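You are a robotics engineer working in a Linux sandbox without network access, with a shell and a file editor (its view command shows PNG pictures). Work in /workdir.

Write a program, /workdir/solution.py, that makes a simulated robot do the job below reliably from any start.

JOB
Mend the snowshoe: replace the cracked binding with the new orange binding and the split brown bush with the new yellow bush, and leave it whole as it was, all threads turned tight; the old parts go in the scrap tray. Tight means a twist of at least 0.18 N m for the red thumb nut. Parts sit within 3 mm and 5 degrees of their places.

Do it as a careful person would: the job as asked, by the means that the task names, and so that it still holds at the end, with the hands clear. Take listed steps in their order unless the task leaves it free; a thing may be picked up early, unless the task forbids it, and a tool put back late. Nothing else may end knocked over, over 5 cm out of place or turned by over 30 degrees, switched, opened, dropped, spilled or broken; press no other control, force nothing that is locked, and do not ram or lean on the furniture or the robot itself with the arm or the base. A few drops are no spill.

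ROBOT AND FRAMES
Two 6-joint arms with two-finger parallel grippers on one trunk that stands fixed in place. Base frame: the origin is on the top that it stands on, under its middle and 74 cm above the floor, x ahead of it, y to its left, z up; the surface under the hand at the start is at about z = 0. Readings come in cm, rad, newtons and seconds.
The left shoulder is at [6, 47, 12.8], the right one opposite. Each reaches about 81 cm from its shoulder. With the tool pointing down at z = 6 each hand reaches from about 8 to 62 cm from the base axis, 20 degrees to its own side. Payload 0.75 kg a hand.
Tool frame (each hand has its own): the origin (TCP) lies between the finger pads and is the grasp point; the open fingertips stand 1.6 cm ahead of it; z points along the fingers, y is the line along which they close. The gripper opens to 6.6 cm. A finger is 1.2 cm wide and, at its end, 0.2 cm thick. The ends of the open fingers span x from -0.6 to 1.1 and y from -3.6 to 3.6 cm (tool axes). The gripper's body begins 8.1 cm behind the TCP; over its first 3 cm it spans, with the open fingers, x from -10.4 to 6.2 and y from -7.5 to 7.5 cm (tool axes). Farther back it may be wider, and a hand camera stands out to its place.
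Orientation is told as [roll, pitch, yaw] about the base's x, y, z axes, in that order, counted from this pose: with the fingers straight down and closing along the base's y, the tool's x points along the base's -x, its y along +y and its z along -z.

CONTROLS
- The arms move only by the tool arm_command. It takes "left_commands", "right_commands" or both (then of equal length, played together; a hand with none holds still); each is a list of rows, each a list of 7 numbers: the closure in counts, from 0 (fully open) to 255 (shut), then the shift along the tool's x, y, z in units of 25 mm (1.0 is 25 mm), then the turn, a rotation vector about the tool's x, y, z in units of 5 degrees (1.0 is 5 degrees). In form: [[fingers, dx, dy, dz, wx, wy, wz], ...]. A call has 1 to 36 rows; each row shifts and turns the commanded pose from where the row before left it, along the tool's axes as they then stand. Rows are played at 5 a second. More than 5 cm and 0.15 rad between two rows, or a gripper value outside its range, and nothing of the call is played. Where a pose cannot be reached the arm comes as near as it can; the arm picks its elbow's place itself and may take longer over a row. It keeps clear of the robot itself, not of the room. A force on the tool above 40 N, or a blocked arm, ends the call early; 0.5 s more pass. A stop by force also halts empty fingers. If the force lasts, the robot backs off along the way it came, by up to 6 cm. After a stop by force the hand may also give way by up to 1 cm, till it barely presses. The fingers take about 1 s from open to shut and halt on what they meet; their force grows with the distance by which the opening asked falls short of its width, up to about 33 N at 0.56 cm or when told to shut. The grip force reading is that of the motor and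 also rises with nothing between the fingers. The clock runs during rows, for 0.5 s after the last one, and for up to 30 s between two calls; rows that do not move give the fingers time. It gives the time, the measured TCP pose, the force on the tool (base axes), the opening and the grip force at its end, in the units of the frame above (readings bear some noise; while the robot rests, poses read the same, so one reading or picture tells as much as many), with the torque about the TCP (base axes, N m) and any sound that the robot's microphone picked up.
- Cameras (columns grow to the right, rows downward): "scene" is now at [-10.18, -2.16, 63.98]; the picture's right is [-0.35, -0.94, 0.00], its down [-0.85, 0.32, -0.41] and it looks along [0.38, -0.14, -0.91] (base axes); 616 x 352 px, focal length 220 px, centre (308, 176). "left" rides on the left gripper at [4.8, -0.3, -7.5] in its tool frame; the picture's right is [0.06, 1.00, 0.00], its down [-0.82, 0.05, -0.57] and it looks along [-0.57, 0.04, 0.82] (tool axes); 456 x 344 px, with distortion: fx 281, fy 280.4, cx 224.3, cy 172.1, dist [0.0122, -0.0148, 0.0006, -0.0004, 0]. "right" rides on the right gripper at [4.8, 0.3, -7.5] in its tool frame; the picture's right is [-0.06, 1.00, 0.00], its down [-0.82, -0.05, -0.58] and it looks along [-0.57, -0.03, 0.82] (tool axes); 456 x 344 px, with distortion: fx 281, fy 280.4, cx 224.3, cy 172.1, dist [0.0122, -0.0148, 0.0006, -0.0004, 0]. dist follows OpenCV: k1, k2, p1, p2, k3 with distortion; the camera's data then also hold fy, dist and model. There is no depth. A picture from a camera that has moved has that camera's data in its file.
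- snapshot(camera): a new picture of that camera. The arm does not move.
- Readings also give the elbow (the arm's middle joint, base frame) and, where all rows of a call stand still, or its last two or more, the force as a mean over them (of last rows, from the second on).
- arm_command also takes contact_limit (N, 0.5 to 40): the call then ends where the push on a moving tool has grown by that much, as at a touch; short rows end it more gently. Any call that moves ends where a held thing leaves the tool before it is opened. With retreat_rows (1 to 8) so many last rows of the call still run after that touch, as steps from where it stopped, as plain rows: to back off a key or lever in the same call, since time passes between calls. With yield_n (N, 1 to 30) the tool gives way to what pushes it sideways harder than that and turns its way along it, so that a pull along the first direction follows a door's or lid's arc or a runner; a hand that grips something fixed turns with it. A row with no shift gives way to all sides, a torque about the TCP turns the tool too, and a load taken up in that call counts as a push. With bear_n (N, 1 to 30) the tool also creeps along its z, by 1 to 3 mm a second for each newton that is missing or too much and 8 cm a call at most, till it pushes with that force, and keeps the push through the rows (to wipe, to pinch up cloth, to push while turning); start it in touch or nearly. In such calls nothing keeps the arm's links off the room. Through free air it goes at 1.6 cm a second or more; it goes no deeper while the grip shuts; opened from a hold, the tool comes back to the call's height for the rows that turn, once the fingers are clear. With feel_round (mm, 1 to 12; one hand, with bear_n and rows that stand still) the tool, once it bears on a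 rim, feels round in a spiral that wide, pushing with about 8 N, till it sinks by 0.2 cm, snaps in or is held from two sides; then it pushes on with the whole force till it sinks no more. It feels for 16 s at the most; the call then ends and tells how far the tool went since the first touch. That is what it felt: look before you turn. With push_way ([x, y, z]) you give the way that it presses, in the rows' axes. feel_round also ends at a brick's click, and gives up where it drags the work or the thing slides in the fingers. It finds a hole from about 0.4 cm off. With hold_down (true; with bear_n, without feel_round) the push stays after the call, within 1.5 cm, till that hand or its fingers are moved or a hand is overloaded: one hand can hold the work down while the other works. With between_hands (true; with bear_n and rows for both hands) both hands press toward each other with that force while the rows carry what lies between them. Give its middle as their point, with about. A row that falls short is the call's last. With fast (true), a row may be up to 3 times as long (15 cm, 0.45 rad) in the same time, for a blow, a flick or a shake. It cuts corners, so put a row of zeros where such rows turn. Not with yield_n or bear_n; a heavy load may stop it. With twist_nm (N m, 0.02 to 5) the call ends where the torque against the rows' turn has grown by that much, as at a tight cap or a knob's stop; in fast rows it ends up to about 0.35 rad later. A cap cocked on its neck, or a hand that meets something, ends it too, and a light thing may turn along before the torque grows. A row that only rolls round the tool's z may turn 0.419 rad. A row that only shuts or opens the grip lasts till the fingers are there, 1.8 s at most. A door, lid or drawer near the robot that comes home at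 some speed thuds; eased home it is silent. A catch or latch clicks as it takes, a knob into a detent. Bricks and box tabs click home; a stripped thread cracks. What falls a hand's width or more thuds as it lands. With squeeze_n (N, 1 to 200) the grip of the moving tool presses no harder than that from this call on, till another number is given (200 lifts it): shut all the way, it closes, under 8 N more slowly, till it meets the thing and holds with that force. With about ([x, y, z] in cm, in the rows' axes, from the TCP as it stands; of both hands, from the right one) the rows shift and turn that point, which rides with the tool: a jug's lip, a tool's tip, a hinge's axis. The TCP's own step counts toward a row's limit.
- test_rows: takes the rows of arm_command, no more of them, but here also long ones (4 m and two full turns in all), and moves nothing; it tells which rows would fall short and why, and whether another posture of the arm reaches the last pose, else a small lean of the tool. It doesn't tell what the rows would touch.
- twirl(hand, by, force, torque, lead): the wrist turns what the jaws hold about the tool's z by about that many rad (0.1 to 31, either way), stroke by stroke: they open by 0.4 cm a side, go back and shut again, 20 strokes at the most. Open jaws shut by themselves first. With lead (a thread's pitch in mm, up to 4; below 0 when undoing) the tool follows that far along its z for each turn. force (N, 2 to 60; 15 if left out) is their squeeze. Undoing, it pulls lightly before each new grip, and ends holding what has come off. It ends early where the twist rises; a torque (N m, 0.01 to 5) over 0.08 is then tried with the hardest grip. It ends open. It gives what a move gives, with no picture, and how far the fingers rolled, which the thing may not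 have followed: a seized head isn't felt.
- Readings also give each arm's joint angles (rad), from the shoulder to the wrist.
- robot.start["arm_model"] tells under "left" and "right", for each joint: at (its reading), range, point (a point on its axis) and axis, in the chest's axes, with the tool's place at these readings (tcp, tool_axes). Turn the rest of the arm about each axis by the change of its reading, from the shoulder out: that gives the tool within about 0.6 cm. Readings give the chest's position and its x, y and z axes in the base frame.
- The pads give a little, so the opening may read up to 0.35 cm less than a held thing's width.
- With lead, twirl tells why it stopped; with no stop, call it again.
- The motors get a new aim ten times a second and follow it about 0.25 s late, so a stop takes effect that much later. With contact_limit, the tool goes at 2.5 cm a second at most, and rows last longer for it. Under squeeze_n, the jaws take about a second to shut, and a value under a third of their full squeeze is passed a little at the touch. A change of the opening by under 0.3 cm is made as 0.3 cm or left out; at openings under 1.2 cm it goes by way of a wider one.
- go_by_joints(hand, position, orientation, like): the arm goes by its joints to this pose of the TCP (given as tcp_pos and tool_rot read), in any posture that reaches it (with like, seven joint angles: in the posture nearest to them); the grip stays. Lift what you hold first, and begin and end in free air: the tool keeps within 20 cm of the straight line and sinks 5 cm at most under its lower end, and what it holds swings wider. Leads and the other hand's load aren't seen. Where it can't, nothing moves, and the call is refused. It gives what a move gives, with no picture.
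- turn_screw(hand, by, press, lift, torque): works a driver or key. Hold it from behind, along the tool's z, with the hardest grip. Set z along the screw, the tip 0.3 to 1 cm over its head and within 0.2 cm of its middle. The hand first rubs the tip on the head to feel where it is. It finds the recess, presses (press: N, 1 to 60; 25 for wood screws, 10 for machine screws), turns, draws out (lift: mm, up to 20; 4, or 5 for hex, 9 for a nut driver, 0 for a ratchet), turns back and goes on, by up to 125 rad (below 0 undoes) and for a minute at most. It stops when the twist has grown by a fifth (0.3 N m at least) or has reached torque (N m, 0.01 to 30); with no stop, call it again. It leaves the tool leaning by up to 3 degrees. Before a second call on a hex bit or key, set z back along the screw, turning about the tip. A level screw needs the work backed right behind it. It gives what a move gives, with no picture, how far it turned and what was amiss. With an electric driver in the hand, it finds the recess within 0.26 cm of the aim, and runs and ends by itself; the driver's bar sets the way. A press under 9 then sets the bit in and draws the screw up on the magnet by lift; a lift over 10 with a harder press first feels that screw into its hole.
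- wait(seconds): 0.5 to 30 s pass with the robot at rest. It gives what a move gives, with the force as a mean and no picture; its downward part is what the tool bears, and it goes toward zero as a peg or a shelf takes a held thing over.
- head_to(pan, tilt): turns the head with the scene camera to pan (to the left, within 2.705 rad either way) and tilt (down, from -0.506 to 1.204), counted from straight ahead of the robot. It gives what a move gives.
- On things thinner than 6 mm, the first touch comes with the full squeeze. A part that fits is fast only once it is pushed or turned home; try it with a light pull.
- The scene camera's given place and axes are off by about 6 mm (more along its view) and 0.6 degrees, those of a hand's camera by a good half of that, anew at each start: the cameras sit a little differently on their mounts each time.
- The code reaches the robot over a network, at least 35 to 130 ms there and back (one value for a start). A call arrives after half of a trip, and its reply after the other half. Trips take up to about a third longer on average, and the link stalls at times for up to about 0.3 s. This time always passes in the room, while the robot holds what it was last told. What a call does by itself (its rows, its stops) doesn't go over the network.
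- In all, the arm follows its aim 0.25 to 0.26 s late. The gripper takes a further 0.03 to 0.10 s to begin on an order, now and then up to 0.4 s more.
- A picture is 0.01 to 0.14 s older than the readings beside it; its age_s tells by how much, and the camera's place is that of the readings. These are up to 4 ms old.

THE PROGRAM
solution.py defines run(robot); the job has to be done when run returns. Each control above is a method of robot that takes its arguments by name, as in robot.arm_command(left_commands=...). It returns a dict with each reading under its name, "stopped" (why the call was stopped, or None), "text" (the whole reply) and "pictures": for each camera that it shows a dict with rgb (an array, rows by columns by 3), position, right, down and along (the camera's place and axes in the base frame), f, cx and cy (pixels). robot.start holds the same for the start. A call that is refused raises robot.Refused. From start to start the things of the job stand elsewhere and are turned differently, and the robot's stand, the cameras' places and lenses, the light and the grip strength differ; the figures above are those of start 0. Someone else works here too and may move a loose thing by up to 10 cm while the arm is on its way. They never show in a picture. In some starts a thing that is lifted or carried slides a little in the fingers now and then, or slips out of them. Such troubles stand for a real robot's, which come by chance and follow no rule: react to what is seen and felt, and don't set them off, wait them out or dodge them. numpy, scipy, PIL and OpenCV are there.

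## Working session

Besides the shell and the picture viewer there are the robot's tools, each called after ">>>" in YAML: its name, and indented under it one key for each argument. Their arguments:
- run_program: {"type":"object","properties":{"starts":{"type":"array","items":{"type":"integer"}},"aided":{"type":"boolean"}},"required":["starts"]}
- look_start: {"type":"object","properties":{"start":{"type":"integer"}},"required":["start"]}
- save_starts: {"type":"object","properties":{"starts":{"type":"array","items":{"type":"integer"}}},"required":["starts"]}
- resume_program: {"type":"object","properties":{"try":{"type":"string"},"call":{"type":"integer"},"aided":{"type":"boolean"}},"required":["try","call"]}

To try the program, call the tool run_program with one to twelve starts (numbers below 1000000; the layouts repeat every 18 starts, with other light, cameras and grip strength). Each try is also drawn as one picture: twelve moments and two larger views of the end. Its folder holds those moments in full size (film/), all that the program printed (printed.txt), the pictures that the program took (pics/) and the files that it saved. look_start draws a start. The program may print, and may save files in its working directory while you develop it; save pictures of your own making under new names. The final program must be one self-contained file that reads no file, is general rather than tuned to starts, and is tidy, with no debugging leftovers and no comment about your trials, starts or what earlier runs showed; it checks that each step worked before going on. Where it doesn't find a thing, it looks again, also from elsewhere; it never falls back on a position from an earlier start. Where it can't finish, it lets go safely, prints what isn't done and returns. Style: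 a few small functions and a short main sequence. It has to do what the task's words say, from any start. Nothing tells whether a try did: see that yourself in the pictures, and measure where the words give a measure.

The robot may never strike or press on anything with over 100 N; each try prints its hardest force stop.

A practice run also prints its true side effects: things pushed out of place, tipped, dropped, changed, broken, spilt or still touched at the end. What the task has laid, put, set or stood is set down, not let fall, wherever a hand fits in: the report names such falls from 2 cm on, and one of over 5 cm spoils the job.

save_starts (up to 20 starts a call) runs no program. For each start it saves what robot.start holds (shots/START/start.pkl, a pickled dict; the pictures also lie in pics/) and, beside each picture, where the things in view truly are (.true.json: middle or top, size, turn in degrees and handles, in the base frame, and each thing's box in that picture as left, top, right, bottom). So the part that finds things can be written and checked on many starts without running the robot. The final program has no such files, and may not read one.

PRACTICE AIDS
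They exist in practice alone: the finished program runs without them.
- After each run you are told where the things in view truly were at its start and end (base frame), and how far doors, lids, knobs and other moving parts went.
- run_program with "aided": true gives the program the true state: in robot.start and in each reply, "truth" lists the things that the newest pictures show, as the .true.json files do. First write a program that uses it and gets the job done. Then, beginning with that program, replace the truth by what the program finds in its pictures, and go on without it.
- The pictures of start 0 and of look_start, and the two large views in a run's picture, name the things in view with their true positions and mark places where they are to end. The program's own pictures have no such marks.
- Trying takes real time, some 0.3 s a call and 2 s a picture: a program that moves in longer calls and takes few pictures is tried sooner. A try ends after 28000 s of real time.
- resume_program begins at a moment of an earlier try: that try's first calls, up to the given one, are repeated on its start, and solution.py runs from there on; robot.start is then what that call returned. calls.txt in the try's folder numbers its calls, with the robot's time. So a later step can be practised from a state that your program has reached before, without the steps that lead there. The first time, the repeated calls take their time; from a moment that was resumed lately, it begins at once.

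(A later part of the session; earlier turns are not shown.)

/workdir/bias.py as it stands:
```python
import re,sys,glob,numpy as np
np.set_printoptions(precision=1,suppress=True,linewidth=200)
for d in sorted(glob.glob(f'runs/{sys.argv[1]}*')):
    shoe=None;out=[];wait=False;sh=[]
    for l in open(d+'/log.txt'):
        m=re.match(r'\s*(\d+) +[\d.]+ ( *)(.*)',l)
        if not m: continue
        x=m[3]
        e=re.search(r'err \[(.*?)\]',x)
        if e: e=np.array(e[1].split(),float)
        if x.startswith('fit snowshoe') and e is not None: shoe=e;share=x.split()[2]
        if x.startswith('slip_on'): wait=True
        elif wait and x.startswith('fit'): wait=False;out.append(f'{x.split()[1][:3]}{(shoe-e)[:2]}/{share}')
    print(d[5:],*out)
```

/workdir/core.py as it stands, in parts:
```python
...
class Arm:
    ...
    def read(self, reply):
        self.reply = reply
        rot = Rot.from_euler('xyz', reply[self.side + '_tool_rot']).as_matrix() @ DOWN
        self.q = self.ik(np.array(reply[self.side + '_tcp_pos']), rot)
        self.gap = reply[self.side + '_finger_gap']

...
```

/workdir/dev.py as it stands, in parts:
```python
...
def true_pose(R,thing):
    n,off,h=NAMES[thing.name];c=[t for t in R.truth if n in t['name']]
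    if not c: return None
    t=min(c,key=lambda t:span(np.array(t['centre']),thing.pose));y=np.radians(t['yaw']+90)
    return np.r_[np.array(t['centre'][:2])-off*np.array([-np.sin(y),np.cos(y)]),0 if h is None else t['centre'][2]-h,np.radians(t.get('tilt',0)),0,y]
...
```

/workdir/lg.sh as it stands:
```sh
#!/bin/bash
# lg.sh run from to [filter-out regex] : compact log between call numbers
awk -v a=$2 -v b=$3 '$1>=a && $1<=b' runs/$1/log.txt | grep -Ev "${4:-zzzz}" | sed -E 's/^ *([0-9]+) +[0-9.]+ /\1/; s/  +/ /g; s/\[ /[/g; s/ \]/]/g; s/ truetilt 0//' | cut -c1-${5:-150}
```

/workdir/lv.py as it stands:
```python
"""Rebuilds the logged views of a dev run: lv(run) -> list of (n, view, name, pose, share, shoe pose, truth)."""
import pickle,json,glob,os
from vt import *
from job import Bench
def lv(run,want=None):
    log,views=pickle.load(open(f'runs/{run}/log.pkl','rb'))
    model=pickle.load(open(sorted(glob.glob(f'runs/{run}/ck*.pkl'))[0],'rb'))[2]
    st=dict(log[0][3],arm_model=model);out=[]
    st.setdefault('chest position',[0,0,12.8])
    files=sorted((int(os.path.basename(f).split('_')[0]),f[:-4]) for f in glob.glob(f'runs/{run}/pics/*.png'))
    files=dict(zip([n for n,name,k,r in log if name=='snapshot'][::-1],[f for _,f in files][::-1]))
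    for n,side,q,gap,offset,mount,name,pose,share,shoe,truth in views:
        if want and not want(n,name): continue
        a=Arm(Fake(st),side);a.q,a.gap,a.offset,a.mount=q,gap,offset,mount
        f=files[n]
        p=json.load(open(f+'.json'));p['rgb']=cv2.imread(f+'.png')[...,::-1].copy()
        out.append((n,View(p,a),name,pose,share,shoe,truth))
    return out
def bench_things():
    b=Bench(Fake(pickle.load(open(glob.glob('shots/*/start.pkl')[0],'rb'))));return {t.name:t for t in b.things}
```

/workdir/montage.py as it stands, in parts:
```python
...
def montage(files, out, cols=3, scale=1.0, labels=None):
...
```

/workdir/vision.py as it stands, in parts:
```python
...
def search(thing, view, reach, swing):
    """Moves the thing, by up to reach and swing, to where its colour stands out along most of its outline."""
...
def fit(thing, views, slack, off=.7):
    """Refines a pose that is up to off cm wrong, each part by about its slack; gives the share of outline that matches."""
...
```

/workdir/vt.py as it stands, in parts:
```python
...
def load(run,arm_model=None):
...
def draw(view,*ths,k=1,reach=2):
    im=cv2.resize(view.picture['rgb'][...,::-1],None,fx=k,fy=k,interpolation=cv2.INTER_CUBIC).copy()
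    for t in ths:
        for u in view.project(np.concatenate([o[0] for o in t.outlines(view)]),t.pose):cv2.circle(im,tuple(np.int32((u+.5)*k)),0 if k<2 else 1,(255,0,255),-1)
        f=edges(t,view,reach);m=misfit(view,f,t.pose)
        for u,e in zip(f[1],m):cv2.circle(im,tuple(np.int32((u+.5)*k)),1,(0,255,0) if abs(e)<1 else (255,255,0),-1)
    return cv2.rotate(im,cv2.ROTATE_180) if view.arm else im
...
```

View /workdir/a.png

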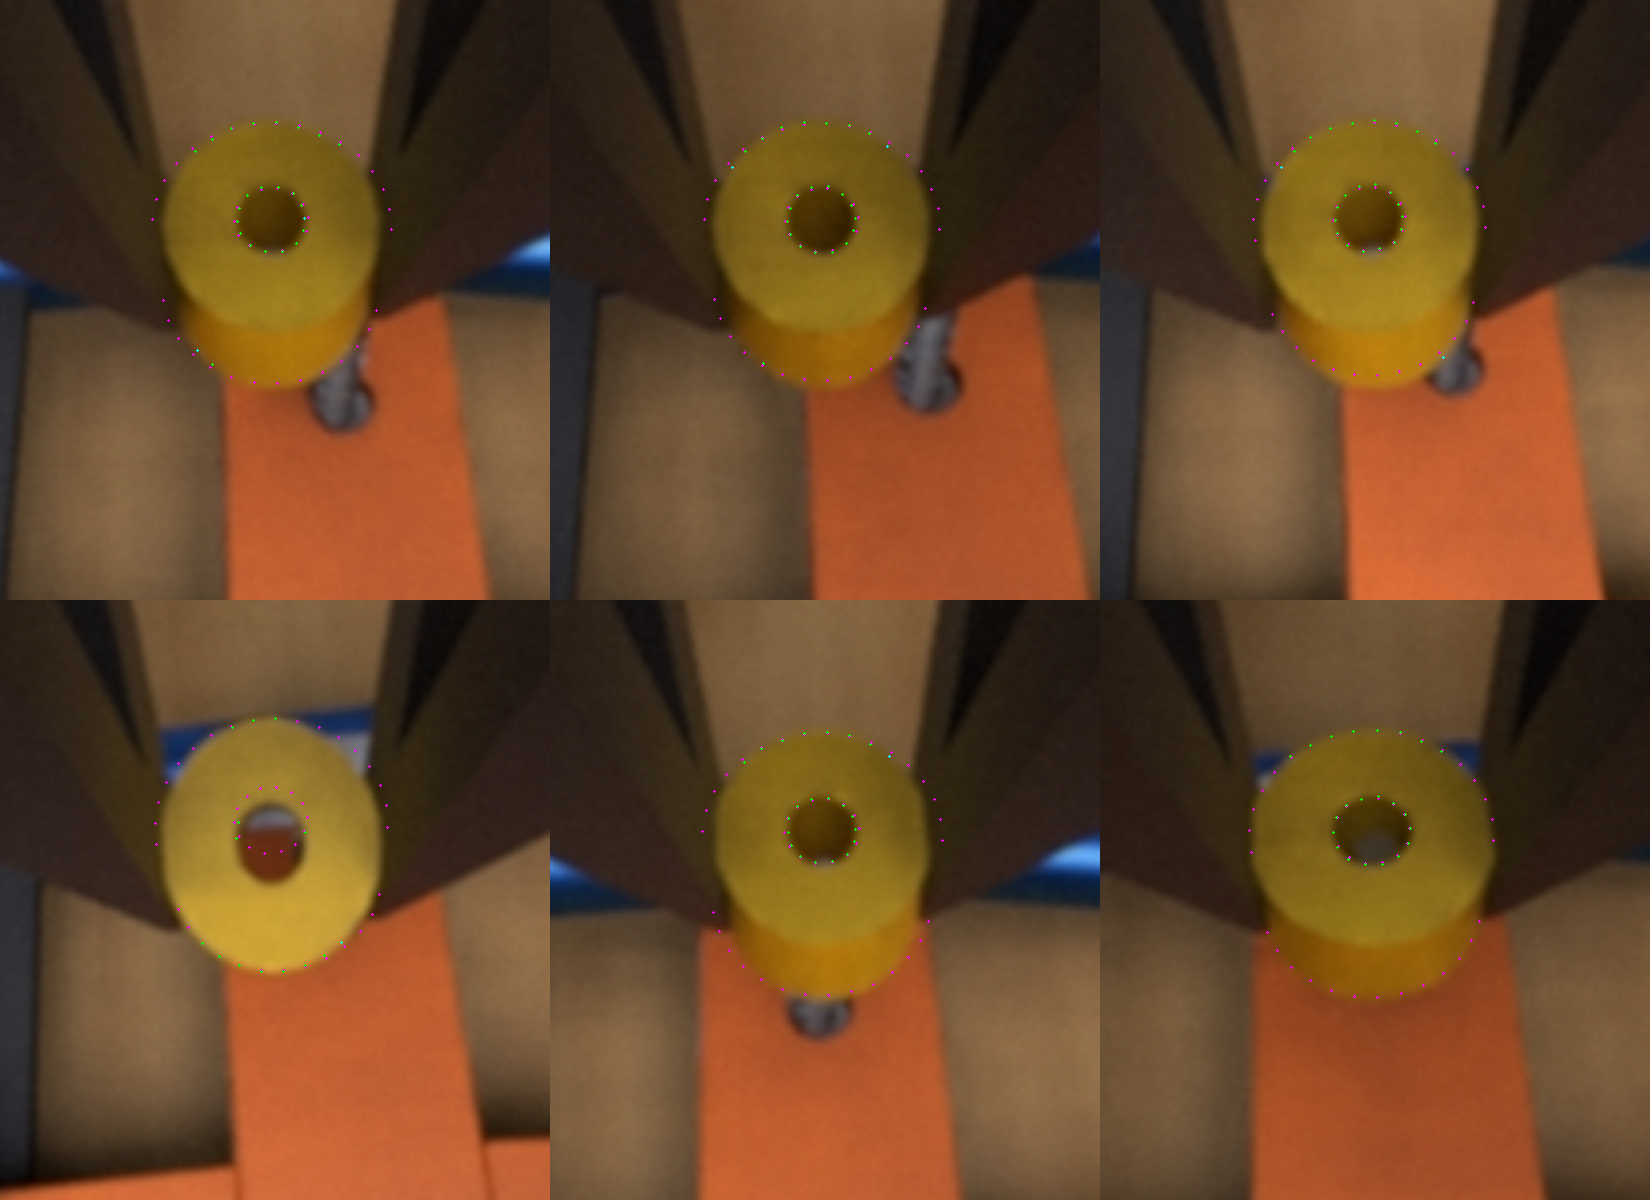

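```bash
cd /workdir && cat > track.py <<'E'
import pickle,sys,numpy as np
run,name,a,b=sys.argv[1],sys.argv[2],int(sys.argv[3]),int(sys.argv[4])
log,_=pickle.load(open(f'runs/{run}/log.pkl','rb'));last=None
for n,c,k,r in log:
    tr=r.get('truth');tr=tr if isinstance(tr,list) or tr is None else tr['things']
    if a<=n<=b and tr:
        s=[(t['centre'],t['yaw'],t.get('tilt',0)) for t in tr if name in t['name'] and 'centre' in t]
        if s and s!=last: print(n,c,*s);last=s
E
python3 track.py 022_start7 snowshoe 290 520; ./lg.sh 022_start7 340 380 | cut -c1-140
```

```text
292 arm_command ([36.7, -1.5, 2.5], -91.0, 0)
312 arm_command ([36.7, -1.5, 2.5], -91.0, 0) ([66.9, 2.9, 13.3], -94.0, 0)
315 arm_command ([36.7, -1.6, 2.5], -91.0, 0) ([66.9, 2.9, 13.3], -94.0, 0)
319 arm_command ([36.7, -1.6, 2.5], -92.0, 0) ([66.9, 2.9, 13.3], -94.0, 0)
379 arm_command ([36.6, -2.4, 2.5], -92.0, 0) ([66.9, 2.9, 13.3], -94.0, 0)
384 arm_command ([36.7, -2.4, 2.5], -92.0, 0) ([66.9, 2.9, 13.3], -94.0, 0)
392 arm_command ([36.7, -2.3, 2.5], -92.0, 0) ([66.9, 2.9, 13.3], -94.0, 0)
399 arm_command ([36.8, -2.3, 2.5], -92.0, 0) ([66.9, 2.9, 13.3], -94.0, 0)
426 arm_command ([36.9, -2.3, 2.5], -92.0, 0) ([66.9, 2.9, 13.3], -94.0, 0)
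428 arm_command ([36.9, -2.3, 2.5], -91.0, 0) ([66.9, 2.9, 13.3], -94.0, 0)
451 arm_command ([37.1, -2.3, 2.5], -91.0, 0) ([66.9, 2.9, 13.3], -94.0, 0)
459 arm_command ([37.2, -2.3, 2.5], -91.0, 0) ([66.9, 2.9, 13.3], -94.0, 0)
473 arm_command ([37.2, -2.3, 2.5], -90.0, 0) ([66.9, 2.9, 13.3], -94.0, 0)
340 fit orange binding 0.41 [37.79 -6.2 1.86] [0.3 -0.1 -1.] err [10.5 -1. -1.4]
340 ===== 5 fit_bushes
340 mount new bush
340 pin_shoe
340 sight_shoe right
341 mv r [29.63 -6. 13.21] tilt[-0. 0.3] q5=1.01 e=[4 -35 5 -4 -4 6] Fz=2.0 Tz=-0.03 gap=4.48 miss [0.9 -1.3 2.1]
343 fit snowshoe 0.28 [37.53 -6.05 0.02] [0. 0. -1.4] err [9.9 1.4 0.2]
343 grasp right new bush
343 find right new bush
344 mv r [13.55 -19.97 14.89] tilt[0.3 -0.1] q5=-0.05 e=[1 -23 5 0 5 -7] Fz=-0.3 Tz=0.02 gap=6.6 miss [0.2 0.3 -1.1]
345 search new bush r2.5 1.00 [15.56 -12.92 0.]
345 fit new bush 0.87 [15.41 -13.24 -0.08] [0. 0. 0.] err [10.1 4.6 -0.8]
346 mv r [15.59 -13.05 11.25] tilt[0.1 0.6] q5=1.23 e=[-4 4 -9 2 -3 3] Fz=-2.1 Tz=0.05 gap=6.6 miss [-1.2 1.9 2.5]
348 mv r [15.81 -13.34 3.36] tilt[-0. -0.3] q5=1.22 e=[-1 2 5 -2 -6 -1] Fz=6.8 Tz=0.03 gap=4.48 miss [1. -1.1 0.4]
349 fit new bush 0.96 [15.29 -13.41 0.16] [0. 0. 0.] err [8.9 2.9 1.6]
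350 mv r [15.52 -13.4 2.08] tilt[0.2 0.1] q5=1.23 e=[1 3 4 4 -3 1] Fz=6.9 Tz=0.01 gap=4.48 miss [-0.7 0.1 0.2]
351 shut r [15.5 -13.42 2.01] tilt[0.1 0.2] q5=1.24 e=[1 2 2 2 0 -5] Fz=4.3 Tz=0.03 gap=1.74
351 slip_on right [31.74 -5.91 2.5 0. 0. -0.03]
352 mv r [15.44 -13.41 10.8] tilt[0.2 0.1] q5=1.24 e=[-1 -29 -11 3 7 -5] Fz=-9.6 Tz=0.01 gap=1.74 miss [-0.6 0.1 -2.]
353 mv r [31.96 -5.96 10.89] tilt[-0. 0.1] q5=0.98 e=[-2 2 -11 2 4 -4] Fz=-3.3 Tz=0.01 gap=1.72 miss [0.2 -0.4 -1.1]
354 mv r [31.89 -6.03 7.41] tilt[0.1 -0.1] q5=0.97 e=[2 2 4 -2 -4 -2] Fz=5.5 Tz=-0.07 gap=1.72 miss [-0.5 -1.1 -1.4]
355 fit new bush 0.58 [31.71 -6.07 5.46] [-0.1 0.5 -1.3] err [10.1 1.3 0.6]
356 mv r [31.9 -5.95 6.95] tilt[0.2 -0.] q5=0.98 e=[3 2 6 -5 -5 6] Fz=5.5 Tz=-0.03 gap=1.72 miss [-0.1 -0.7 -0.]
357 mv r [31.95 -5.86 6.13] tilt[0.5 0.1] q5=0.98 e=[4 1 6 -6 -3 5] Fz=4.9 Tz=-0.01 gap=1.72 miss [0.4 0.1 -0.7]
359 fit new bush 0.64 [31.68 -5.94 4.19] [-0.2 -0.7 -1.7] err [9.8 1.6 0.9] truetilt 1
360 mv r [31.87 -5.8 4.46] tilt[-0.1 0.1] q5=0.98 e=[-3 6 13 1 -15 -9] Fz=14.6 Tz=-0.05 gap=1.96 miss [-0.3 0.6 3.7]
363 mv r [31.92 -5.74 11.14] tilt[0. 0.2] q5=0.99 e=[0 -39 -9 2 3 -1] Fz=-8.0 Tz=0.02 gap=4.56 miss [0.4 0.5 1.4]
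364 mv r [31.82 -5.77 10.81] tilt[-0.3 -0.1] q5=0.98 e=[-1 1 6 2 -4 -3] Fz=1.8 Tz=-0.04 gap=4.56 miss [-0.6 0.2 -1.9]
365 fit new bush 0.64 [31.64 -5.89 2.72] [0. 0.1 -1.8] err [9.4 1.1 2.2]
365 mount sound bush
365 pin_shoe
365 sight_shoe right
366 mv r [29.49 -5.87 12.98] tilt[0.1 -0.1] q5=1.01 e=[1 -38 5 -1 4 3] Fz=-0.5 Tz=0.01 gap=4.56 miss [-0.5 -0.1 -0.2]
368 fit snowshoe 0.27 [37.53 -6.05 0.02] [0. 0. -1.5] err [10. 1.5 0.2]
368 grasp right sound bush
368 find right sound bush
369 mv r [19.47 -16.06 14.97] tilt[-0. 0.1] q5=-0.07 e=[3 -26 5 2 -3 -2] Fz=1.8 Tz=0.03 gap=6.56 miss [0.2 -0.3 -0.3]
370 search sound bush r2.5 1.00 [22.43 -9.67 -0.03]
370 fit sound bush 0.82 [22.26 -9.57 -0.01] [0.2 -0.1 -1.4] err [9.6 3.3 -0.1]
371 mv r [22.68 -9.46 11.18] tilt[0.5 0.6] q5=1.12 e=[-2 3 -9 -1 -2 2] Fz=-3.3 Tz=0.01 gap=6.56 miss [1.2 1.2 1.8]
373 mv r [22.42 -9.69 3.47] tilt[-0.1 0.2] q5=1.11 e=[-3 4 3 1 -5 -2] Fz=6.2 Tz=-0.01 gap=4.56 miss [-1.3 -1.1 0.8]
374 fit sound bush 0.84 [22.15 -9.68 0.16] [0.2 -0.1 -1.4] err [8.5 2.2 1.6]
375 mv r [22.4 -9.69 2.05] tilt[-0. 0.1] q5=1.12 e=[2 2 5 -3 -5 3] Fz=5.6 Tz=-0.06 gap=4.56 miss [-0.5 -0. -0.1]
376 shut r [22.41 -9.72 1.88] tilt[0.2 -0.] q5=1.12 e=[0 -1 4 3 -1 0] Fz=5.8 Tz=-0.05 gap=1.78
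376 slip_on right [43.33 -6.2 2.5 0. 0. -0.03]
377 mv r [22.38 -9.72 10.91] tilt[0.2 0.] q5=1.11 e=[0 -33 -11 1 5 -1] Fz=-8.8 Tz=0.02 gap=1.78 miss [-0.3 0. -0.9]
378 mv r [43.51 -6.31 10.85] tilt[-0. -0.5] q5=0.79 e=[-2 3 -13 -2 4 -4] Fz=-5.5 Tz=0.0 gap=1.78 miss [-0.9 -0.8 -1.5]
379 mv r [43.51 -6.34 7.27] tilt[-0.1 -0.2] q5=0.79 e=[-2 4 1 1 -1 -3] Fz=6.5 Tz=-0.05 gap=1.78 miss [-0.9 -1. -1.6]
380 fit sound bush 0.51 [43.4 -6.43 5.3] [0.1 0.5 -1.5] err [11. 0.7 -1.]
```

```bash
cd /workdir && python3 - <<'E'
import pickle
log,_=pickle.load(open('runs/022_start7/log.pkl','rb'));last=None
for n,c,k,r in log:
    if 300<=n<=395 and 'left_tcp_pos' in r:
        s=(r['left_tcp_pos'])
        if s!=last and (last is None or max(abs(a-b) for a,b in zip(s,last))>.02): print(n,r['time_s'],list(k)[0],s,r['left_contact_force'],r['left_finger_gap'],r['right_contact_force']);last=s
E
for r in runs/02[12]_*; do echo $r $(python3 track.py ${r#runs/} snowshoe 0 2000 | sed -E 's/\(\[[56][0-9].*//' | awk '{gsub(/[\(\[\],\)]/," "); if (NR>1 && ($3-x)^2+($4-y)^2>.12) printf "%s:(%.1f,%.1f) ",$1,$3-x,$4-y; x=$3;y=$4}'); done
```

```text
300 585.9 left_commands [16.45, 5.15, 12.99] [-0.1, 0.3, -9.1] 1.58 [11.9, -0.7, 3.2]
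301 590.5 left_commands [35.24, 39.03, 12.78] [12.9, -5.4, 1.9] 1.58 [13.1, 0.0, 3.6]
302 592.7 left_commands [35.18, 39.15, 7.02] [1.1, -0.6, 5.7] 1.58 [11.6, 0.9, 3.6]
303 594.8 left_commands [35.25, 39.1, 5.6] [-7.7, 4.4, 6.7] 1.56 [13.2, 0.4, 3.3]
304 596.4 left_commands [35.27, 39.09, 5.58] [0.7, -0.9, 23.3] 1.56 [11.8, 1.4, 3.5]
306 598.3 left_commands [35.26, 39.06, 5.58] [0.1, -2.2, -2.4] 4.56 [11.8, 0.6, 3.4]
307 600.3 left_commands [35.29, 39.19, 10.88] [1.1, -0.7, -8.5] 4.56 [11.1, 0.4, 3.9]
308 603.7 left_commands [26.81, 41.51, 14.95] [12.6, -1.6, 0.6] 4.56 [13.0, 0.6, 3.9]
309 604.7 left_commands [26.77, 41.51, 15.04] [11.4, -3.8, 1.9] 6.56 [12.6, -0.5, 2.7]
311 607.1 left_commands [33.11, 47.29, 24.99] [-10.7, -0.3, -7.9] 6.56 [11.8, 0.7, 3.2]
312 611.1 left_commands [37.68, 16.45, 10.91] [-9.5, 11.6, 0.1] 6.56 [11.7, 0.6, 3.7]
313 612.2 left_commands [37.75, 16.32, 10.9] [-11.4, 12.8, -2.3] 4.56 [12.1, 1.7, 3.3]
314 614.4 left_commands [37.3, 16.34, 3.76] [3.0, -1.0, 5.2] 4.56 [11.6, 0.2, 3.6]
315 616.4 left_commands [37.51, 16.43, 2.92] [4.3, -3.6, 17.0] 4.6 [12.1, 0.9, 3.4]
344 668.0 right_commands [37.53, 16.41, 2.91] [2.1, -1.4, 17.7] 4.62 [3.8, 13.3, -0.3]
379 725.2 right_commands [37.55, 16.26, 2.9] [2.8, -4.0, 14.5] 4.56 [1.9, 3.2, 6.5]
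runs/021_start1 324:(-31.8,15.2) 326:(31.8,-15.2) 329:(-31.8,15.2) 330:(31.8,-15.2) 335:(-31.8,15.2) 339:(31.8,-15.2) 343:(-31.8,15.2) 344:(31.8,-15.2) 551:(0.4,0.1)
runs/021_start17 232:(-32.6,14.9) 234:(32.6,-14.9) 238:(-32.6,14.9) 239:(32.6,-14.9)
runs/021_start3 47:(-1.7,-7.1) 243:(-30.2,-2.6) 256:(30.2,2.6) 569:(1.4,7.5)
runs/021_start4
runs/022_start0
runs/022_start10 48:(0.3,-5.9) 611:(-1.0,6.4)
runs/022_start2 554:(0.4,0.0)
runs/022_start5 243:(-37.4,5.0) 249:(37.4,-5.0) 281:(-37.4,5.0) 282:(37.4,-5.0) 286:(-37.4,5.0) 287:(37.4,-5.0)
runs/022_start6
runs/022_start7 48:(0.1,-6.7) 379:(-0.1,-0.8) 722:(-1.0,7.3)
runs/022_start8
runs/022_start9 243:(-31.9,10.4) 249:(31.9,-10.4) 280:(-31.9,10.5) 281:(31.9,-10.5) 285:(-31.9,10.5) 286:(31.9,-10.5)
```

```bash
cd /workdir && cat > events.py <<'E'
import pickle,sys,glob,numpy as np
from scipy.spatial.transform import Rotation as Rot
np.set_printoptions(precision=1,suppress=True,linewidth=200)
for d in sorted(glob.glob(f'runs/{sys.argv[1]}*')):
    if not glob.glob(d+'/log.pkl'): continue
    log,_=pickle.load(open(d+'/log.pkl','rb'));last={};hands=None;prev=None
    for n,c,k,r in log:
        if 'left_tcp_pos' not in r or 'truth' not in r: continue
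        tr=r['truth'];tr=tr if isinstance(tr,list) else tr['things']
        H={s:(np.array(r[s+'_tcp_pos']),Rot.from_euler('xyz',r[s+'_tool_rot']),r[s+'_finger_gap']) for s in('left','right')}
        names=[t['name'] for t in tr]
        now={}
        for t in tr:
            if 'centre' in t: now.setdefault(t['name'],[]).append(t)
        for name,ts in now.items():
            if name in last and last[name][0]==prev and len(last[name][1])==len(ts):
                for a,b in zip(last[name][1],ts):
                    pa,pb=np.array(a['centre']),np.array(b['centre'])
                    held=[s for s in H if H[s][2]<2.6 and hands[s][2]<2.6 and np.linalg.norm((hands[s][0]-pa)[:2])<3.2 and hands[s][0][2]-pa[2]<4.5 and 'shoe' not in name]
                    if held:
                        s=held[0];ra=hands[s][1].inv().apply(pa-hands[s][0]);rb=H[s][1].inv().apply(pb-H[s][0])
                        if pa[2]>5.5 and 'binding' not in name or pa[2]>6 or pb[2]>7:
                            if np.linalg.norm(pa-pb)<12 and np.linalg.norm(ra-rb)>.45 or abs(a.get('tilt',0)-b.get('tilt',0))>5: print(d[5:],n,r['time_s'],'slide',name,ra,rb,a.get('tilt'),b.get('tilt'))
                    elif np.linalg.norm(pa-pb)>.6 and min(H[s][2] for s in H)>2.6 or np.linalg.norm(pa-pb)>.6 and 'blue' in name:
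                        print(d[5:],n,r['time_s'],c,'moved',name,pa,pb-pa,'yaw',a['yaw'],b['yaw'],'tilt',b.get('tilt'),*[f'{s[0]}{hands[s][0]-pa}->{H[s][0]-pa}' for s in H if np.linalg.norm(H[s][0]-pa)<22])
            last[name]=(n,ts)
        hands=H;prev=n
E
python3 events.py 021; python3 events.py 022; python3 events.py 018; python3 events.py 019
```

```text
021_start1 326 667.1 arm_command moved new yellow bush [ 46.2 -18.1   0.6] [1.8 9.8 0. ] yaw -11.0 -11.0 tilt 0 r[-0.2  0.  10.2]->[-0.4 -0.2  2.6]
021_start3 47 113.4 arm_command moved blue snowshoe [32.  10.   2.5] [-1.7 -7.1  0. ] yaw -90.0 -90.0 tilt 0 l[0.4 0.7 5.1]->[-1.3 -6.4  5.1]
021_start3 569 1060.3 arm_command moved blue snowshoe [30.6  2.2  2.5] [1.4 7.5 0. ] yaw -90.0 -90.0 tilt 0 l[0.4 0.9 5.1]->[1.8 8.4 5.1]
021_start4 296 564.5 slide new yellow bush [-0.   0.6 -1.2] [ 0.4  0.3 -1.2] 0 1
021_start4 443 810.3 slide red thumb nut [-0.4  0.7 -1. ] [ 0.1  0.5 -1.1] 0 1
022_start0 280 551.1 slide cracked binding [-0.6 -1.9 -2.7] [-0.5 -1.9 -3.3] 3 2
022_start10 48 118.5 arm_command moved blue snowshoe [37.   5.   2.5] [ 0.3 -5.9  0. ] yaw -90.0 -90.0 tilt 0 l[0.1 0.7 5.2]->[ 0.4 -5.2  5.3]
022_start10 302 610.3 arm_command moved cracked binding [35.7 43.2  3.3] [ 1.4 -0.1 -0.1] yaw 177.0 177.0 tilt 1 l[ 1.6 -0.7  2.6]->[ 1.6 -0.6  2.6]
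022_start10 303 612.3 arm_command moved cracked binding [37.1 43.1  3.2] [ 1.2 -0.1  4.2] yaw 177.0 177.0 tilt 27 l[ 0.2 -0.5  2.7]->[ 0.1 -0.6  7.7]
022_start10 304 616.1 arm_command moved cracked binding [38.3 43.   7.4] [-3.2  1.6 -4.3] yaw 177.0 -160.0 tilt 0 l[-1.1 -0.5  3.5]->[-9.9  0.8  7.5]
022_start10 611 1161.7 arm_command moved blue snowshoe [38.  -1.4  2.5] [-1.   6.4  0. ] yaw -89.0 -90.0 tilt 0 l[0.2 0.6 5.4]->[-0.8  7.   5.4]
022_start2 317 607.1 arm_command moved new yellow bush [ 22.4 -24.6   0.6] [0.5 8.4 0. ] yaw -171.0 175.0 tilt 0 r[ 0.1  0.5 10.3]->[-0.1  0.7  2.9]
022_start5 471 860.5 arm_command moved red thumb nut [ 22.4 -25.6   0.8] [5.4 1.5 0. ] yaw 41.0 40.0 tilt 0 r[-0.1  0.1 10.5]->[ 0.  -0.1  3.1]
022_start7 48 116.9 arm_command moved blue snowshoe [37.   5.2  2.5] [ 0.1 -6.7  0. ] yaw -90.0 -90.0 tilt 0 l[0.7 1.1 4.8]->[ 0.9 -5.6  4.8]
022_start7 379 725.2 arm_command moved blue snowshoe [36.7 -1.6  2.5] [-0.1 -0.8  0. ] yaw -92.0 -92.0 tilt 0 l[ 0.8 18.   0.4]->[ 0.8 17.9  0.4] r[ 6.3 -5.1  8.3]->[ 6.3 -5.2  4.7]
022_start7 722 1285.2 arm_command moved blue snowshoe [37.7 -2.1  2.5] [-1.   7.3  0. ] yaw -89.0 -90.0 tilt 0 l[0.8 1.  4.7]->[-0.2  8.3  4.6]
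022_start8 177 354.4 slide red thumb nut [-2.3  0.5 -0.5] [-1.9  0.6 -0.6] 0 1
022_start8 323 631.2 slide new yellow bush [-2.   0.5 -0.8] [-1.6  0.6 -1. ] 0 0
022_start8 347 666.5 slide yellow bush [-1.2  0.8 -1. ] [-1.6  1.  -0.9] 0 0
022_start8 656 1100.8 slide red thumb nut [-1.3  0.6 -0.8] [-1.7  0.7 -0.7] 0 0
022_start8 755 1238.8 slide red thumb nut [-1.3  0.7 -0.8] [-1.8  0.7 -0.7] 0 0
022_start8 848 1407.1 slide red thumb nut [-1.7  0.6 -0.8] [-2.2  0.6 -0.7] 0 0
022_start8 954 1555.9 slide red thumb nut [-1.4  0.6 -0.7] [-1.9  0.7 -0.6] 0 0
022_start9 261 539.0 slide cracked binding [-0.3 -1.4 -2.9] [-0.4 -1.4 -3.6] 0 1
022_start9 326 671.8 arm_command moved new yellow bush [ 17.4 -23.7   0.6] [-7.7  6.1  0. ] yaw -115.0 -125.0 tilt 0 r[ 0.7 -0.4 10.5]->[ 0.3 -0.4  3.1]
018_start17 196 377.7 arm_command moved blue snowshoe [ 32.4 -15.2   2.5] [ 1.5 -0.3  0. ] yaw -89.0 -85.0 tilt 0 l[-0.5 17.7  0.8]->[-0.6 17.6  0.9] r[ 5.7 -4.3  3.2]->[ 5.5 -3.9  3.3]
018_start17 198 380.9 arm_command moved blue snowshoe [ 33.9 -15.5   2.5] [-1.1 -0.3  0. ] yaw -85.0 -99.0 tilt 0 l[-2.1 17.9  0.9]->[-1.7 17.9  1. ] r[ 4.1 -3.7  3.3]->[ 3.9 -3.6  3.3]
018_start17 203 386.5 arm_command moved blue snowshoe [ 32.8 -15.8   2.5] [-0.5  0.4  0. ] yaw -99.0 -99.0 tilt 0 l[-0.6 18.2  1. ]->[-0.7 18.1  1. ] r[ 5.1 -3.8  3.7]->[ 5.2 -3.8  3.7]
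018_start3 50 115.7 arm_command moved blue snowshoe [32.  10.1  2.5] [-1.9 -7.   0. ] yaw -90.0 -90.0 tilt 0 l[-0.   0.8  5. ]->[-1.9 -6.3  5. ]
018_start4 243 467.8 slide yellow bush [ 0.5  0.3 -1.1] [ 0.1  0.6 -1.2] 0 1
018_start4 381 694.5 slide new yellow bush [-0.3  0.5 -1. ] [ 0.1  0.3 -0.9] 3 2
```

```bash
cd /workdir
./lg.sh 022_start10 286 308 | cut -c1-150; python3 track.py 022_start10 "cracked" 286 308; python3 track.py 022_start10 "tray" 200 308
```

```text
286 mv r [33.76 -46.84 24.66] tilt[-0.2 0.5] q5=0.02 e=[-2 -20 2 -1 4 -3] Fz=5.0 Tz=-0.07 gap=4.52 miss [-2.4 1.6 -1.4]
286 find left scrap tray
287 mv l [28.86 44.08 14.89] tilt[-0.2 -0.2] q5=-0.01 e=[-5 -21 6 4 -3 -4] Fz=3.0 Tz=0.02 gap=6.59 miss [1.1 0.8 -1.1]
288 search scrap tray r14 0.59 [36.54 42.73 -0.07]
288 fit scrap tray 0.47 [35.6 43.12 -0.2] [0. 0. -3.6] err [0. 0.2 -2.]
288 grasp left cracked binding
288 find left cracked binding
289 mv l [14.58 8.93 14.77] tilt[0.8 0.2] q5=-0.03 e=[0 1 -12 -3 7 1] Fz=-3.4 Tz=0.02 gap=6.59 miss [0.6 -0. -2.3]
290 search cracked binding r14 0.82 [16.25 -0.22 0.01]
290 fit cracked binding 0.40 [16.1 -0.86 -0.31] [-0.1 -0.4 0.7] err [-0.6 -4.7 -3.1]
291 mv l [16.27 4.34 10.88] tilt[0.4 0.1] q5=-1.36 e=[2 1 -10 -3 -5 -4] Fz=-1.1 Tz=-0.07 gap=6.59 miss [-0.2 -0. -1.2]
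293 mv l [16.39 4.43 6.69] tilt[0.6 -0.] q5=-1.37 e=[1 2 4 1 -3 -1] Fz=5.6 Tz=0.01 gap=4.49 miss [0.9 0.8 -1.]
294 fit cracked binding 0.32 [16.08 -0.46 -0.05] [-1.4 2.4 0.3] err [-0.8 -0.6 -0.5]
295 mv l [16.52 4.96 5.36] tilt[-2.6 -1.] q5=-1.30 e=[2 -1 7 -2 -8 1] Fz=5.9 Tz=-0.01 gap=4.49 miss [-0.7 0.8 -0.5]
296 shut l [16.5 4.94 5.3] tilt[-2.7 -1.1] q5=-1.29 e=[2 -1 5 1 -5 -1] Fz=5.9 Tz=-0.12 gap=1.6
296 set_down left [32.11 43.34 0.4 0. 0. -1.63]
297 mv l [16.6 4.91 12.82] tilt[-2.4 -0.7] q5=-1.32 e=[3 -38 -9 0 4 2] Fz=-9.1 Tz=0.04 gap=1.6 miss [1. -0.3 -2.8]
298 mv l [37.35 42.48 12.53] tilt[-0.2 -0.4] q5=1.49 e=[3 -30 4 8 0 0] Fz=-1.9 Tz=0.05 gap=1.6 miss [0.1 -3.2 -5.7]
299 mv l [37.33 42.67 7.07] tilt[0.2 -0.2] q5=1.49 e=[1 1 5 6 -5 -7] Fz=5.2 Tz=0.04 gap=1.6 miss [-0.2 -1.2 -0.3]
300 mv l [37.44 42.68 5.75] tilt[0.8 0.1] q5=1.48 e=[0 8 7 6 -5 -1] Fz=10.3 Tz=0.08 gap=1.56 miss [0.9 -1.2 2.5]
302 find left scrap tray
303 mv l [37.39 42.67 10.82] tilt[0.6 -0.1] q5=1.48 e=[-1 -26 -11 3 6 -1] Fz=-11.0 Tz=0.02 gap=4.56 miss [-0.2 -0.5 -1.8]
304 mv l [28.56 44.16 14.87] tilt[-0.1 0.2] q5=-0.02 e=[1 -18 4 0 5 -3] Fz=0.3 Tz=0.01 gap=4.56 miss [-1. 1.3 -1.3]
306 search scrap tray r14 0.59 [36.24 42.74 -0.06]
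306 fit scrap tray 0.45 [35.68 43.11 -0.2] [0. 0. -3.6] err [0.8 0.1 -2.]
307 mv l [34.05 46.99 25.1] tilt[0.2 -0.4] q5=-0.01 e=[0 2 -7 0 2 -7] Fz=-8.0 Tz=0.0 gap=6.55 miss [0.5 -0.1 3.]
307 ===== 4 fit_new_binding
307 mount orange binding
307 pin_shoe
308 mv l [37.47 16.16 10.97] tilt[0.3 0.1] q5=-2.37 e=[-2 2 -10 0 -3 -3] Fz=-0.8 Tz=-0.02 gap=6.55 miss [1.1 -0.3 -0.3]
286 arm_command ([16.1, 3.1, 2.7], -89.0, 0)
296 arm_command ([16.1, 3.2, 2.7], -90.0, 0)
297 arm_command ([16.2, 3.1, 10.2], -89.0, 1)
298 arm_command ([35.6, 42.9, 10.1], 177.0, 3)
299 arm_command ([35.6, 43.1, 4.6], 177.0, 3)
300 arm_command ([35.7, 43.2, 3.3], 177.0, 2)
302 arm_command ([37.1, 43.1, 3.2], 177.0, 1)
303 arm_command ([38.3, 43.0, 7.4], 177.0, 27)
304 arm_command ([35.1, 44.6, 3.1], -160.0, 0)
200 snapshot ([35.6, 43.1, 1.8], -94.0, 0)
```

```bash
cd /workdir && python3 - <<'E'
import re,glob,numpy as np
rows=[]
for d in sorted(glob.glob('runs/02[12]_*')):
    cur=None;fitl=''
    L=open(d+'/log.txt').read().split('\n')
    for i,l in enumerate(L):
        m=re.search(r'grasp (\w)\w+ (.*)',l)
        if m: cur=m[1]+':'+m[2][:3]
        if ' fit ' in l: fitl=l
        m=re.search(r' shut . \[(.*?)\] tilt\[(.*?)\].*gap=(\S+)',l)
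        if m and cur:
            if cur[2:] in('cra','ora'):
                z=float(m[1].split()[2]);on='snowshoe' in fitl
                e=re.search(r'\] \[(.*?)\] err \[(.*?)\]',fitl)
                g=[re.search(r'gap=(\S+)',x)[1] for x in L[i+1:i+8] if 'gap=' in x and ' mv '+cur[0] in x]
                rows.append((round(z-2*on,2),m[3],d[9:],cur,'shoe' if on else 'table',m[2],e and e[1],g[:4]))
            cur=None
for r in sorted(rows): print(*r)
E
```

```text
5.12 1.7 start5 l:cra table -2.1 -1.5 -1.6  2.2 -0.4 ['1.7', '1.7', '1.7', '1.7']
5.19 1.56 start4 l:cra shoe -0.4  0.5 0.  0.  0.8 ['1.56', '1.56', '1.56', '1.56']
5.2 1.55 start9 l:cra table -1.6 -1.2 -0.8  1.6 -0.9 ['1.55', '1.55', '1.55', '1.55']
5.21 1.56 start7 l:ora shoe  1.2 -1.7 0.  0.  0.7 ['1.54', '4.54', '4.54', '6.6']
5.21 1.56 start8 l:cra table -1.4 -0.8 -0.6  1.4 -1.8 ['1.56', '1.56', '1.56', '1.56']
5.21 1.72 start0 l:cra table -2.2 -1.  -1.2  2.   1.5 ['1.72', '1.72', '1.72', '1.72']
5.25 1.58 start7 l:cra table -2.2  0.1 -0.1  1.9 -1.5 ['1.58', '1.58', '1.58', '1.56']
5.25 1.66 start17 r:ora table -0.1 -1.7 -1.3  0.1  6.5 ['1.57', '1.57', '1.57', '1.57']
5.26 1.59 start6 l:cra table -1.8 -1.1 -1.5  2.   0.3 ['1.59', '1.59', '1.59', '1.59']
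5.27 1.56 start7 l:cra shoe -0.  0. 0.  0.  0.2 ['1.56', '4.56', '4.56', '6.56']
5.27 1.7 start2 l:cra table -2.4 -0.7 -0.8  2.2 -1.2 ['1.7', '1.7', '1.7', '1.7']
5.3 1.6 start10 l:cra table -2.7 -1.1 -1.4  2.4  0.3 ['1.6', '1.6', '1.6', '1.56']
5.36 1.7 start9 r:cra shoe  0.1 -0.1  0.   0.  -0.6 ['1.7', '1.7', '1.7', '1.7']
5.37 1.72 start10 r:cra shoe -0.3 -0.1 0.  0.  0.4 ['1.72', '1.72', '1.72', '1.72']
5.39 1.72 start1 r:cra shoe -0.2 -0.1  0.   0.  -0.9 ['1.72', '1.72', '1.72', '1.72']
5.43 1.7 start17 l:cra table -2. -2. -1.5  2.1  1.2 ['1.7', '1.7', '1.7', '1.7']
5.43 1.7 start5 r:ora table 0.1 0.1   0.1   0.1 111.7 ['1.7', '1.7', '1.7', '1.7']
5.43 1.72 start0 r:ora table -0.1 -0.8  -0.8   0.5 -52.8 ['1.72', '1.72', '1.72', '1.72']
5.44 1.62 start1 r:ora table 0.9 0.9  0.9 -0.9 95.2 ['1.62', '1.62', '1.62', '1.62']
5.44 1.72 start7 r:ora table -0.7 -0.7  -0.5   0.6 131.6 ['1.72', '1.72', '1.72', '1.72']
5.45 1.71 start3 r:ora table -0.1  0.2   0.4   0.1 158.5 ['1.71', '1.71', '1.71', '1.71']
5.45 1.72 start7 r:cra shoe -0.3 -0.   0.   0.  -1.4 ['1.72', '1.72', '1.72', '1.72']
5.46 1.7 start9 r:ora table -0.7 -0.3  -0.6   0.7 -95.7 ['1.7', '1.7', '1.7', '1.7']
5.47 1.58 start4 r:ora table  0.2 -0.7 -0.6 -0.2 10.9 ['1.58', '1.58', '1.58', '1.58']
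5.48 1.7 start6 r:ora table -0.2  0.3   0.3   0.  130.1 ['1.7', '1.7', '1.7', '1.7']
5.49 1.71 start3 l:cra shoe  0.1 -0.3 0.  0.  0.4 ['1.71', '4.51', '4.51', '6.61']
5.49 1.72 start8 r:cra shoe -0.3 -0.1  0.   0.  -1.5 ['1.72', '1.72', '1.72', '1.72']
5.5 1.72 start10 l:cra shoe 0.  0.2  0.   0.  -0.2 ['1.72', '4.52', '4.52', '6.59']
5.51 1.62 start8 r:ora table  0.6 -0.9 -1.1 -0.7 18.7 ['1.62', '1.62', '1.62', '1.62']
5.52 1.7 start17 r:cra shoe -0.2  0.3 0.  0.  1.4 ['1.7', '1.7', '1.7', '1.7']
5.53 1.71 start3 l:ora shoe -0.3  0.1 0.  0.  0.6 ['1.71', '4.51', '4.51', '6.61']
5.56 1.7 start2 r:cra shoe -0. -0.  0.   0.  -0.8 ['1.7', '1.7', '1.7', '1.7']
5.56 1.7 start5 r:cra shoe -0.2 -0.1  0.   0.  -0.1 ['1.7', '1.7', '1.7', '1.7']
5.58 1.7 start6 r:cra shoe -0.4 -0.1 0.  0.  0.2 ['1.7', '1.7', '1.7', '1.7']
5.61 1.72 start1 l:cra table -1.9 -1.9 -1.5  2.  -0.8 ['1.72', '1.72', '1.72', '1.72']
5.63 1.72 start10 r:ora table  0.3 -0.1  -0.2  -0.  -79.6 ['1.72', '1.72', '1.72', '1.72']
5.65 1.72 start10 l:ora shoe  0.1 -0.3 0. 0. 1. ['1.72', '4.52', '4.52', '6.59']
5.67 1.7 start2 r:ora table -0.  -0.2 -0.2 -0.  37.5 ['1.7', '1.7', '1.7', '1.7']
5.86 1.71 start3 l:cra shoe  0.2 -0.4 0.  0.  0.2 ['1.71', '1.71', '1.71', '1.71']
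5.86 1.72 start0 r:cra shoe -0.1  0.3 0.  0.  1.9 ['1.72', '1.72', '1.72', '1.72']
```

```bash
cd /workdir && cat > closetest.py <<'E'
from lv import *
import vision
from multiprocessing import Pool
from dev import true_pose
class R: pass
RUNS=[d[5:] for d in sorted(glob.glob('runs/02[12]_*'))]
def one(run):
    T=bench_things();shoe=T['snowshoe'];rng=np.random.default_rng(1);out=[];seen=set()
    for n,v,name,pose,share,sp,truth in lv(run):
        if v.arm.gap>2.6 or name=='snowshoe' or pose[2]<5.2: continue
        key=(name[:3],int(pose[0]>sp[0]+2))
        if key in seen: continue
        seen.add(key);R.truth=truth;T[name].pose=pose;shoe.pose=sp
        off=(pose-true_pose(R,T[name]))*[1,1,0,0,0,0];ref=true_pose(R,shoe)+off;res=[]
        for d in([0,0],[0,.8],[.8,0],[0,-2.5],[3,3]):
            shoe.pose=sp+[*d,0,0,0,0];sh=vision.fit(shoe,[v],[.5,.5,.03,0,0,.01],1.);res.append(np.r_[10*(shoe.pose-sp)[:2],sh])
        out.append((key,run,10*(sp-ref)[:2],np.array(res)))
    return out
if __name__=='__main__':
    np.set_printoptions(precision=2,suppress=True,linewidth=220)
    with Pool(2) as p: O=sum(p.map(one,RUNS),[])
    for key in sorted({o[0] for o in O}):
        E=np.array([o[2] for o in O if o[0]==key]);F=np.array([o[3] for o in O if o[0]==key])
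        print(key,len(E),'std view err',E.mean(0),E.std(0),'| close err',(E+F[:,0,:2]).mean(0),(E+F[:,0,:2]).std(0),'max shift',abs(F[:,0,:2]).max(0),'share',F[:,0,2].min().round(2),F[:,0,2].max().round(2))
        print('     recovered',[(np.linalg.norm(F[:,i,:2]-F[:,0,:2],axis=1)<1).sum() for i in(1,2,3,4)],'max share far',F[:,3:,2].max(0))
E
OMP_NUM_THREADS=1 python3 closetest.py
```

```text
('new', 0) 12 std view err [-0.31 -0.26] [0.55 0.67] | close err [-0.35 -0.17] [0.56 0.65] max shift [0.54 0.77] share 0.1 0.13
     recovered [np.int64(12), np.int64(12), np.int64(0), np.int64(0)] max share far [0.07 0.  ]
('nut', 0) 12 std view err [0.14 0.25] [0.67 1.43] | close err [ 0.19 -0.33] [0.59 0.78] max shift [0.6  4.12] share 0.11 0.16
     recovered [np.int64(12), np.int64(12), np.int64(0), np.int64(0)] max share far [0.09 0.  ]
('nut', 1) 11 std view err [-0.12  0.35] [0.41 1.79] | close err [-0.25 -0.01] [0.73 0.45] max shift [1.17 4.97] share 0.07 0.13
     recovered [np.int64(10), np.int64(11), np.int64(0), np.int64(0)] max share far [0.06 0.  ]
('ora', 0) 12 std view err [0.16 0.3 ] [0.57 0.85] | close err [ 0.04 -0.8 ] [0.51 1.33] max shift [1.17 3.71] share 0.02 0.06
     recovered [np.int64(9), np.int64(9), np.int64(0), np.int64(0)] max share far [0.05 0.01]
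('sou', 1) 11 std view err [-0.5   0.49] [0.47 2.79] | close err [-0.68 -0.21] [0.84 0.57] max shift [1.12 8.97] share 0.08 0.14
     recovered [np.int64(10), np.int64(11), np.int64(0), np.int64(0)] max share far [0.08 0.  ]
```

```bash
cd /workdir && python3 - <<'E'
from lv import *
T=bench_things()
ims=[]
for run in('022_start10','022_start0','022_start6'):
    V=lv(run,lambda n,name:name=='scrap tray')
    for n,v,name,pose,share,shoe,truth in V[1::2]:
        T[name].pose=pose;ims.append(draw(v,T[name],k=1))
montage(ims,'a.png',2,1.5)
E
```

```text
(no output)
```

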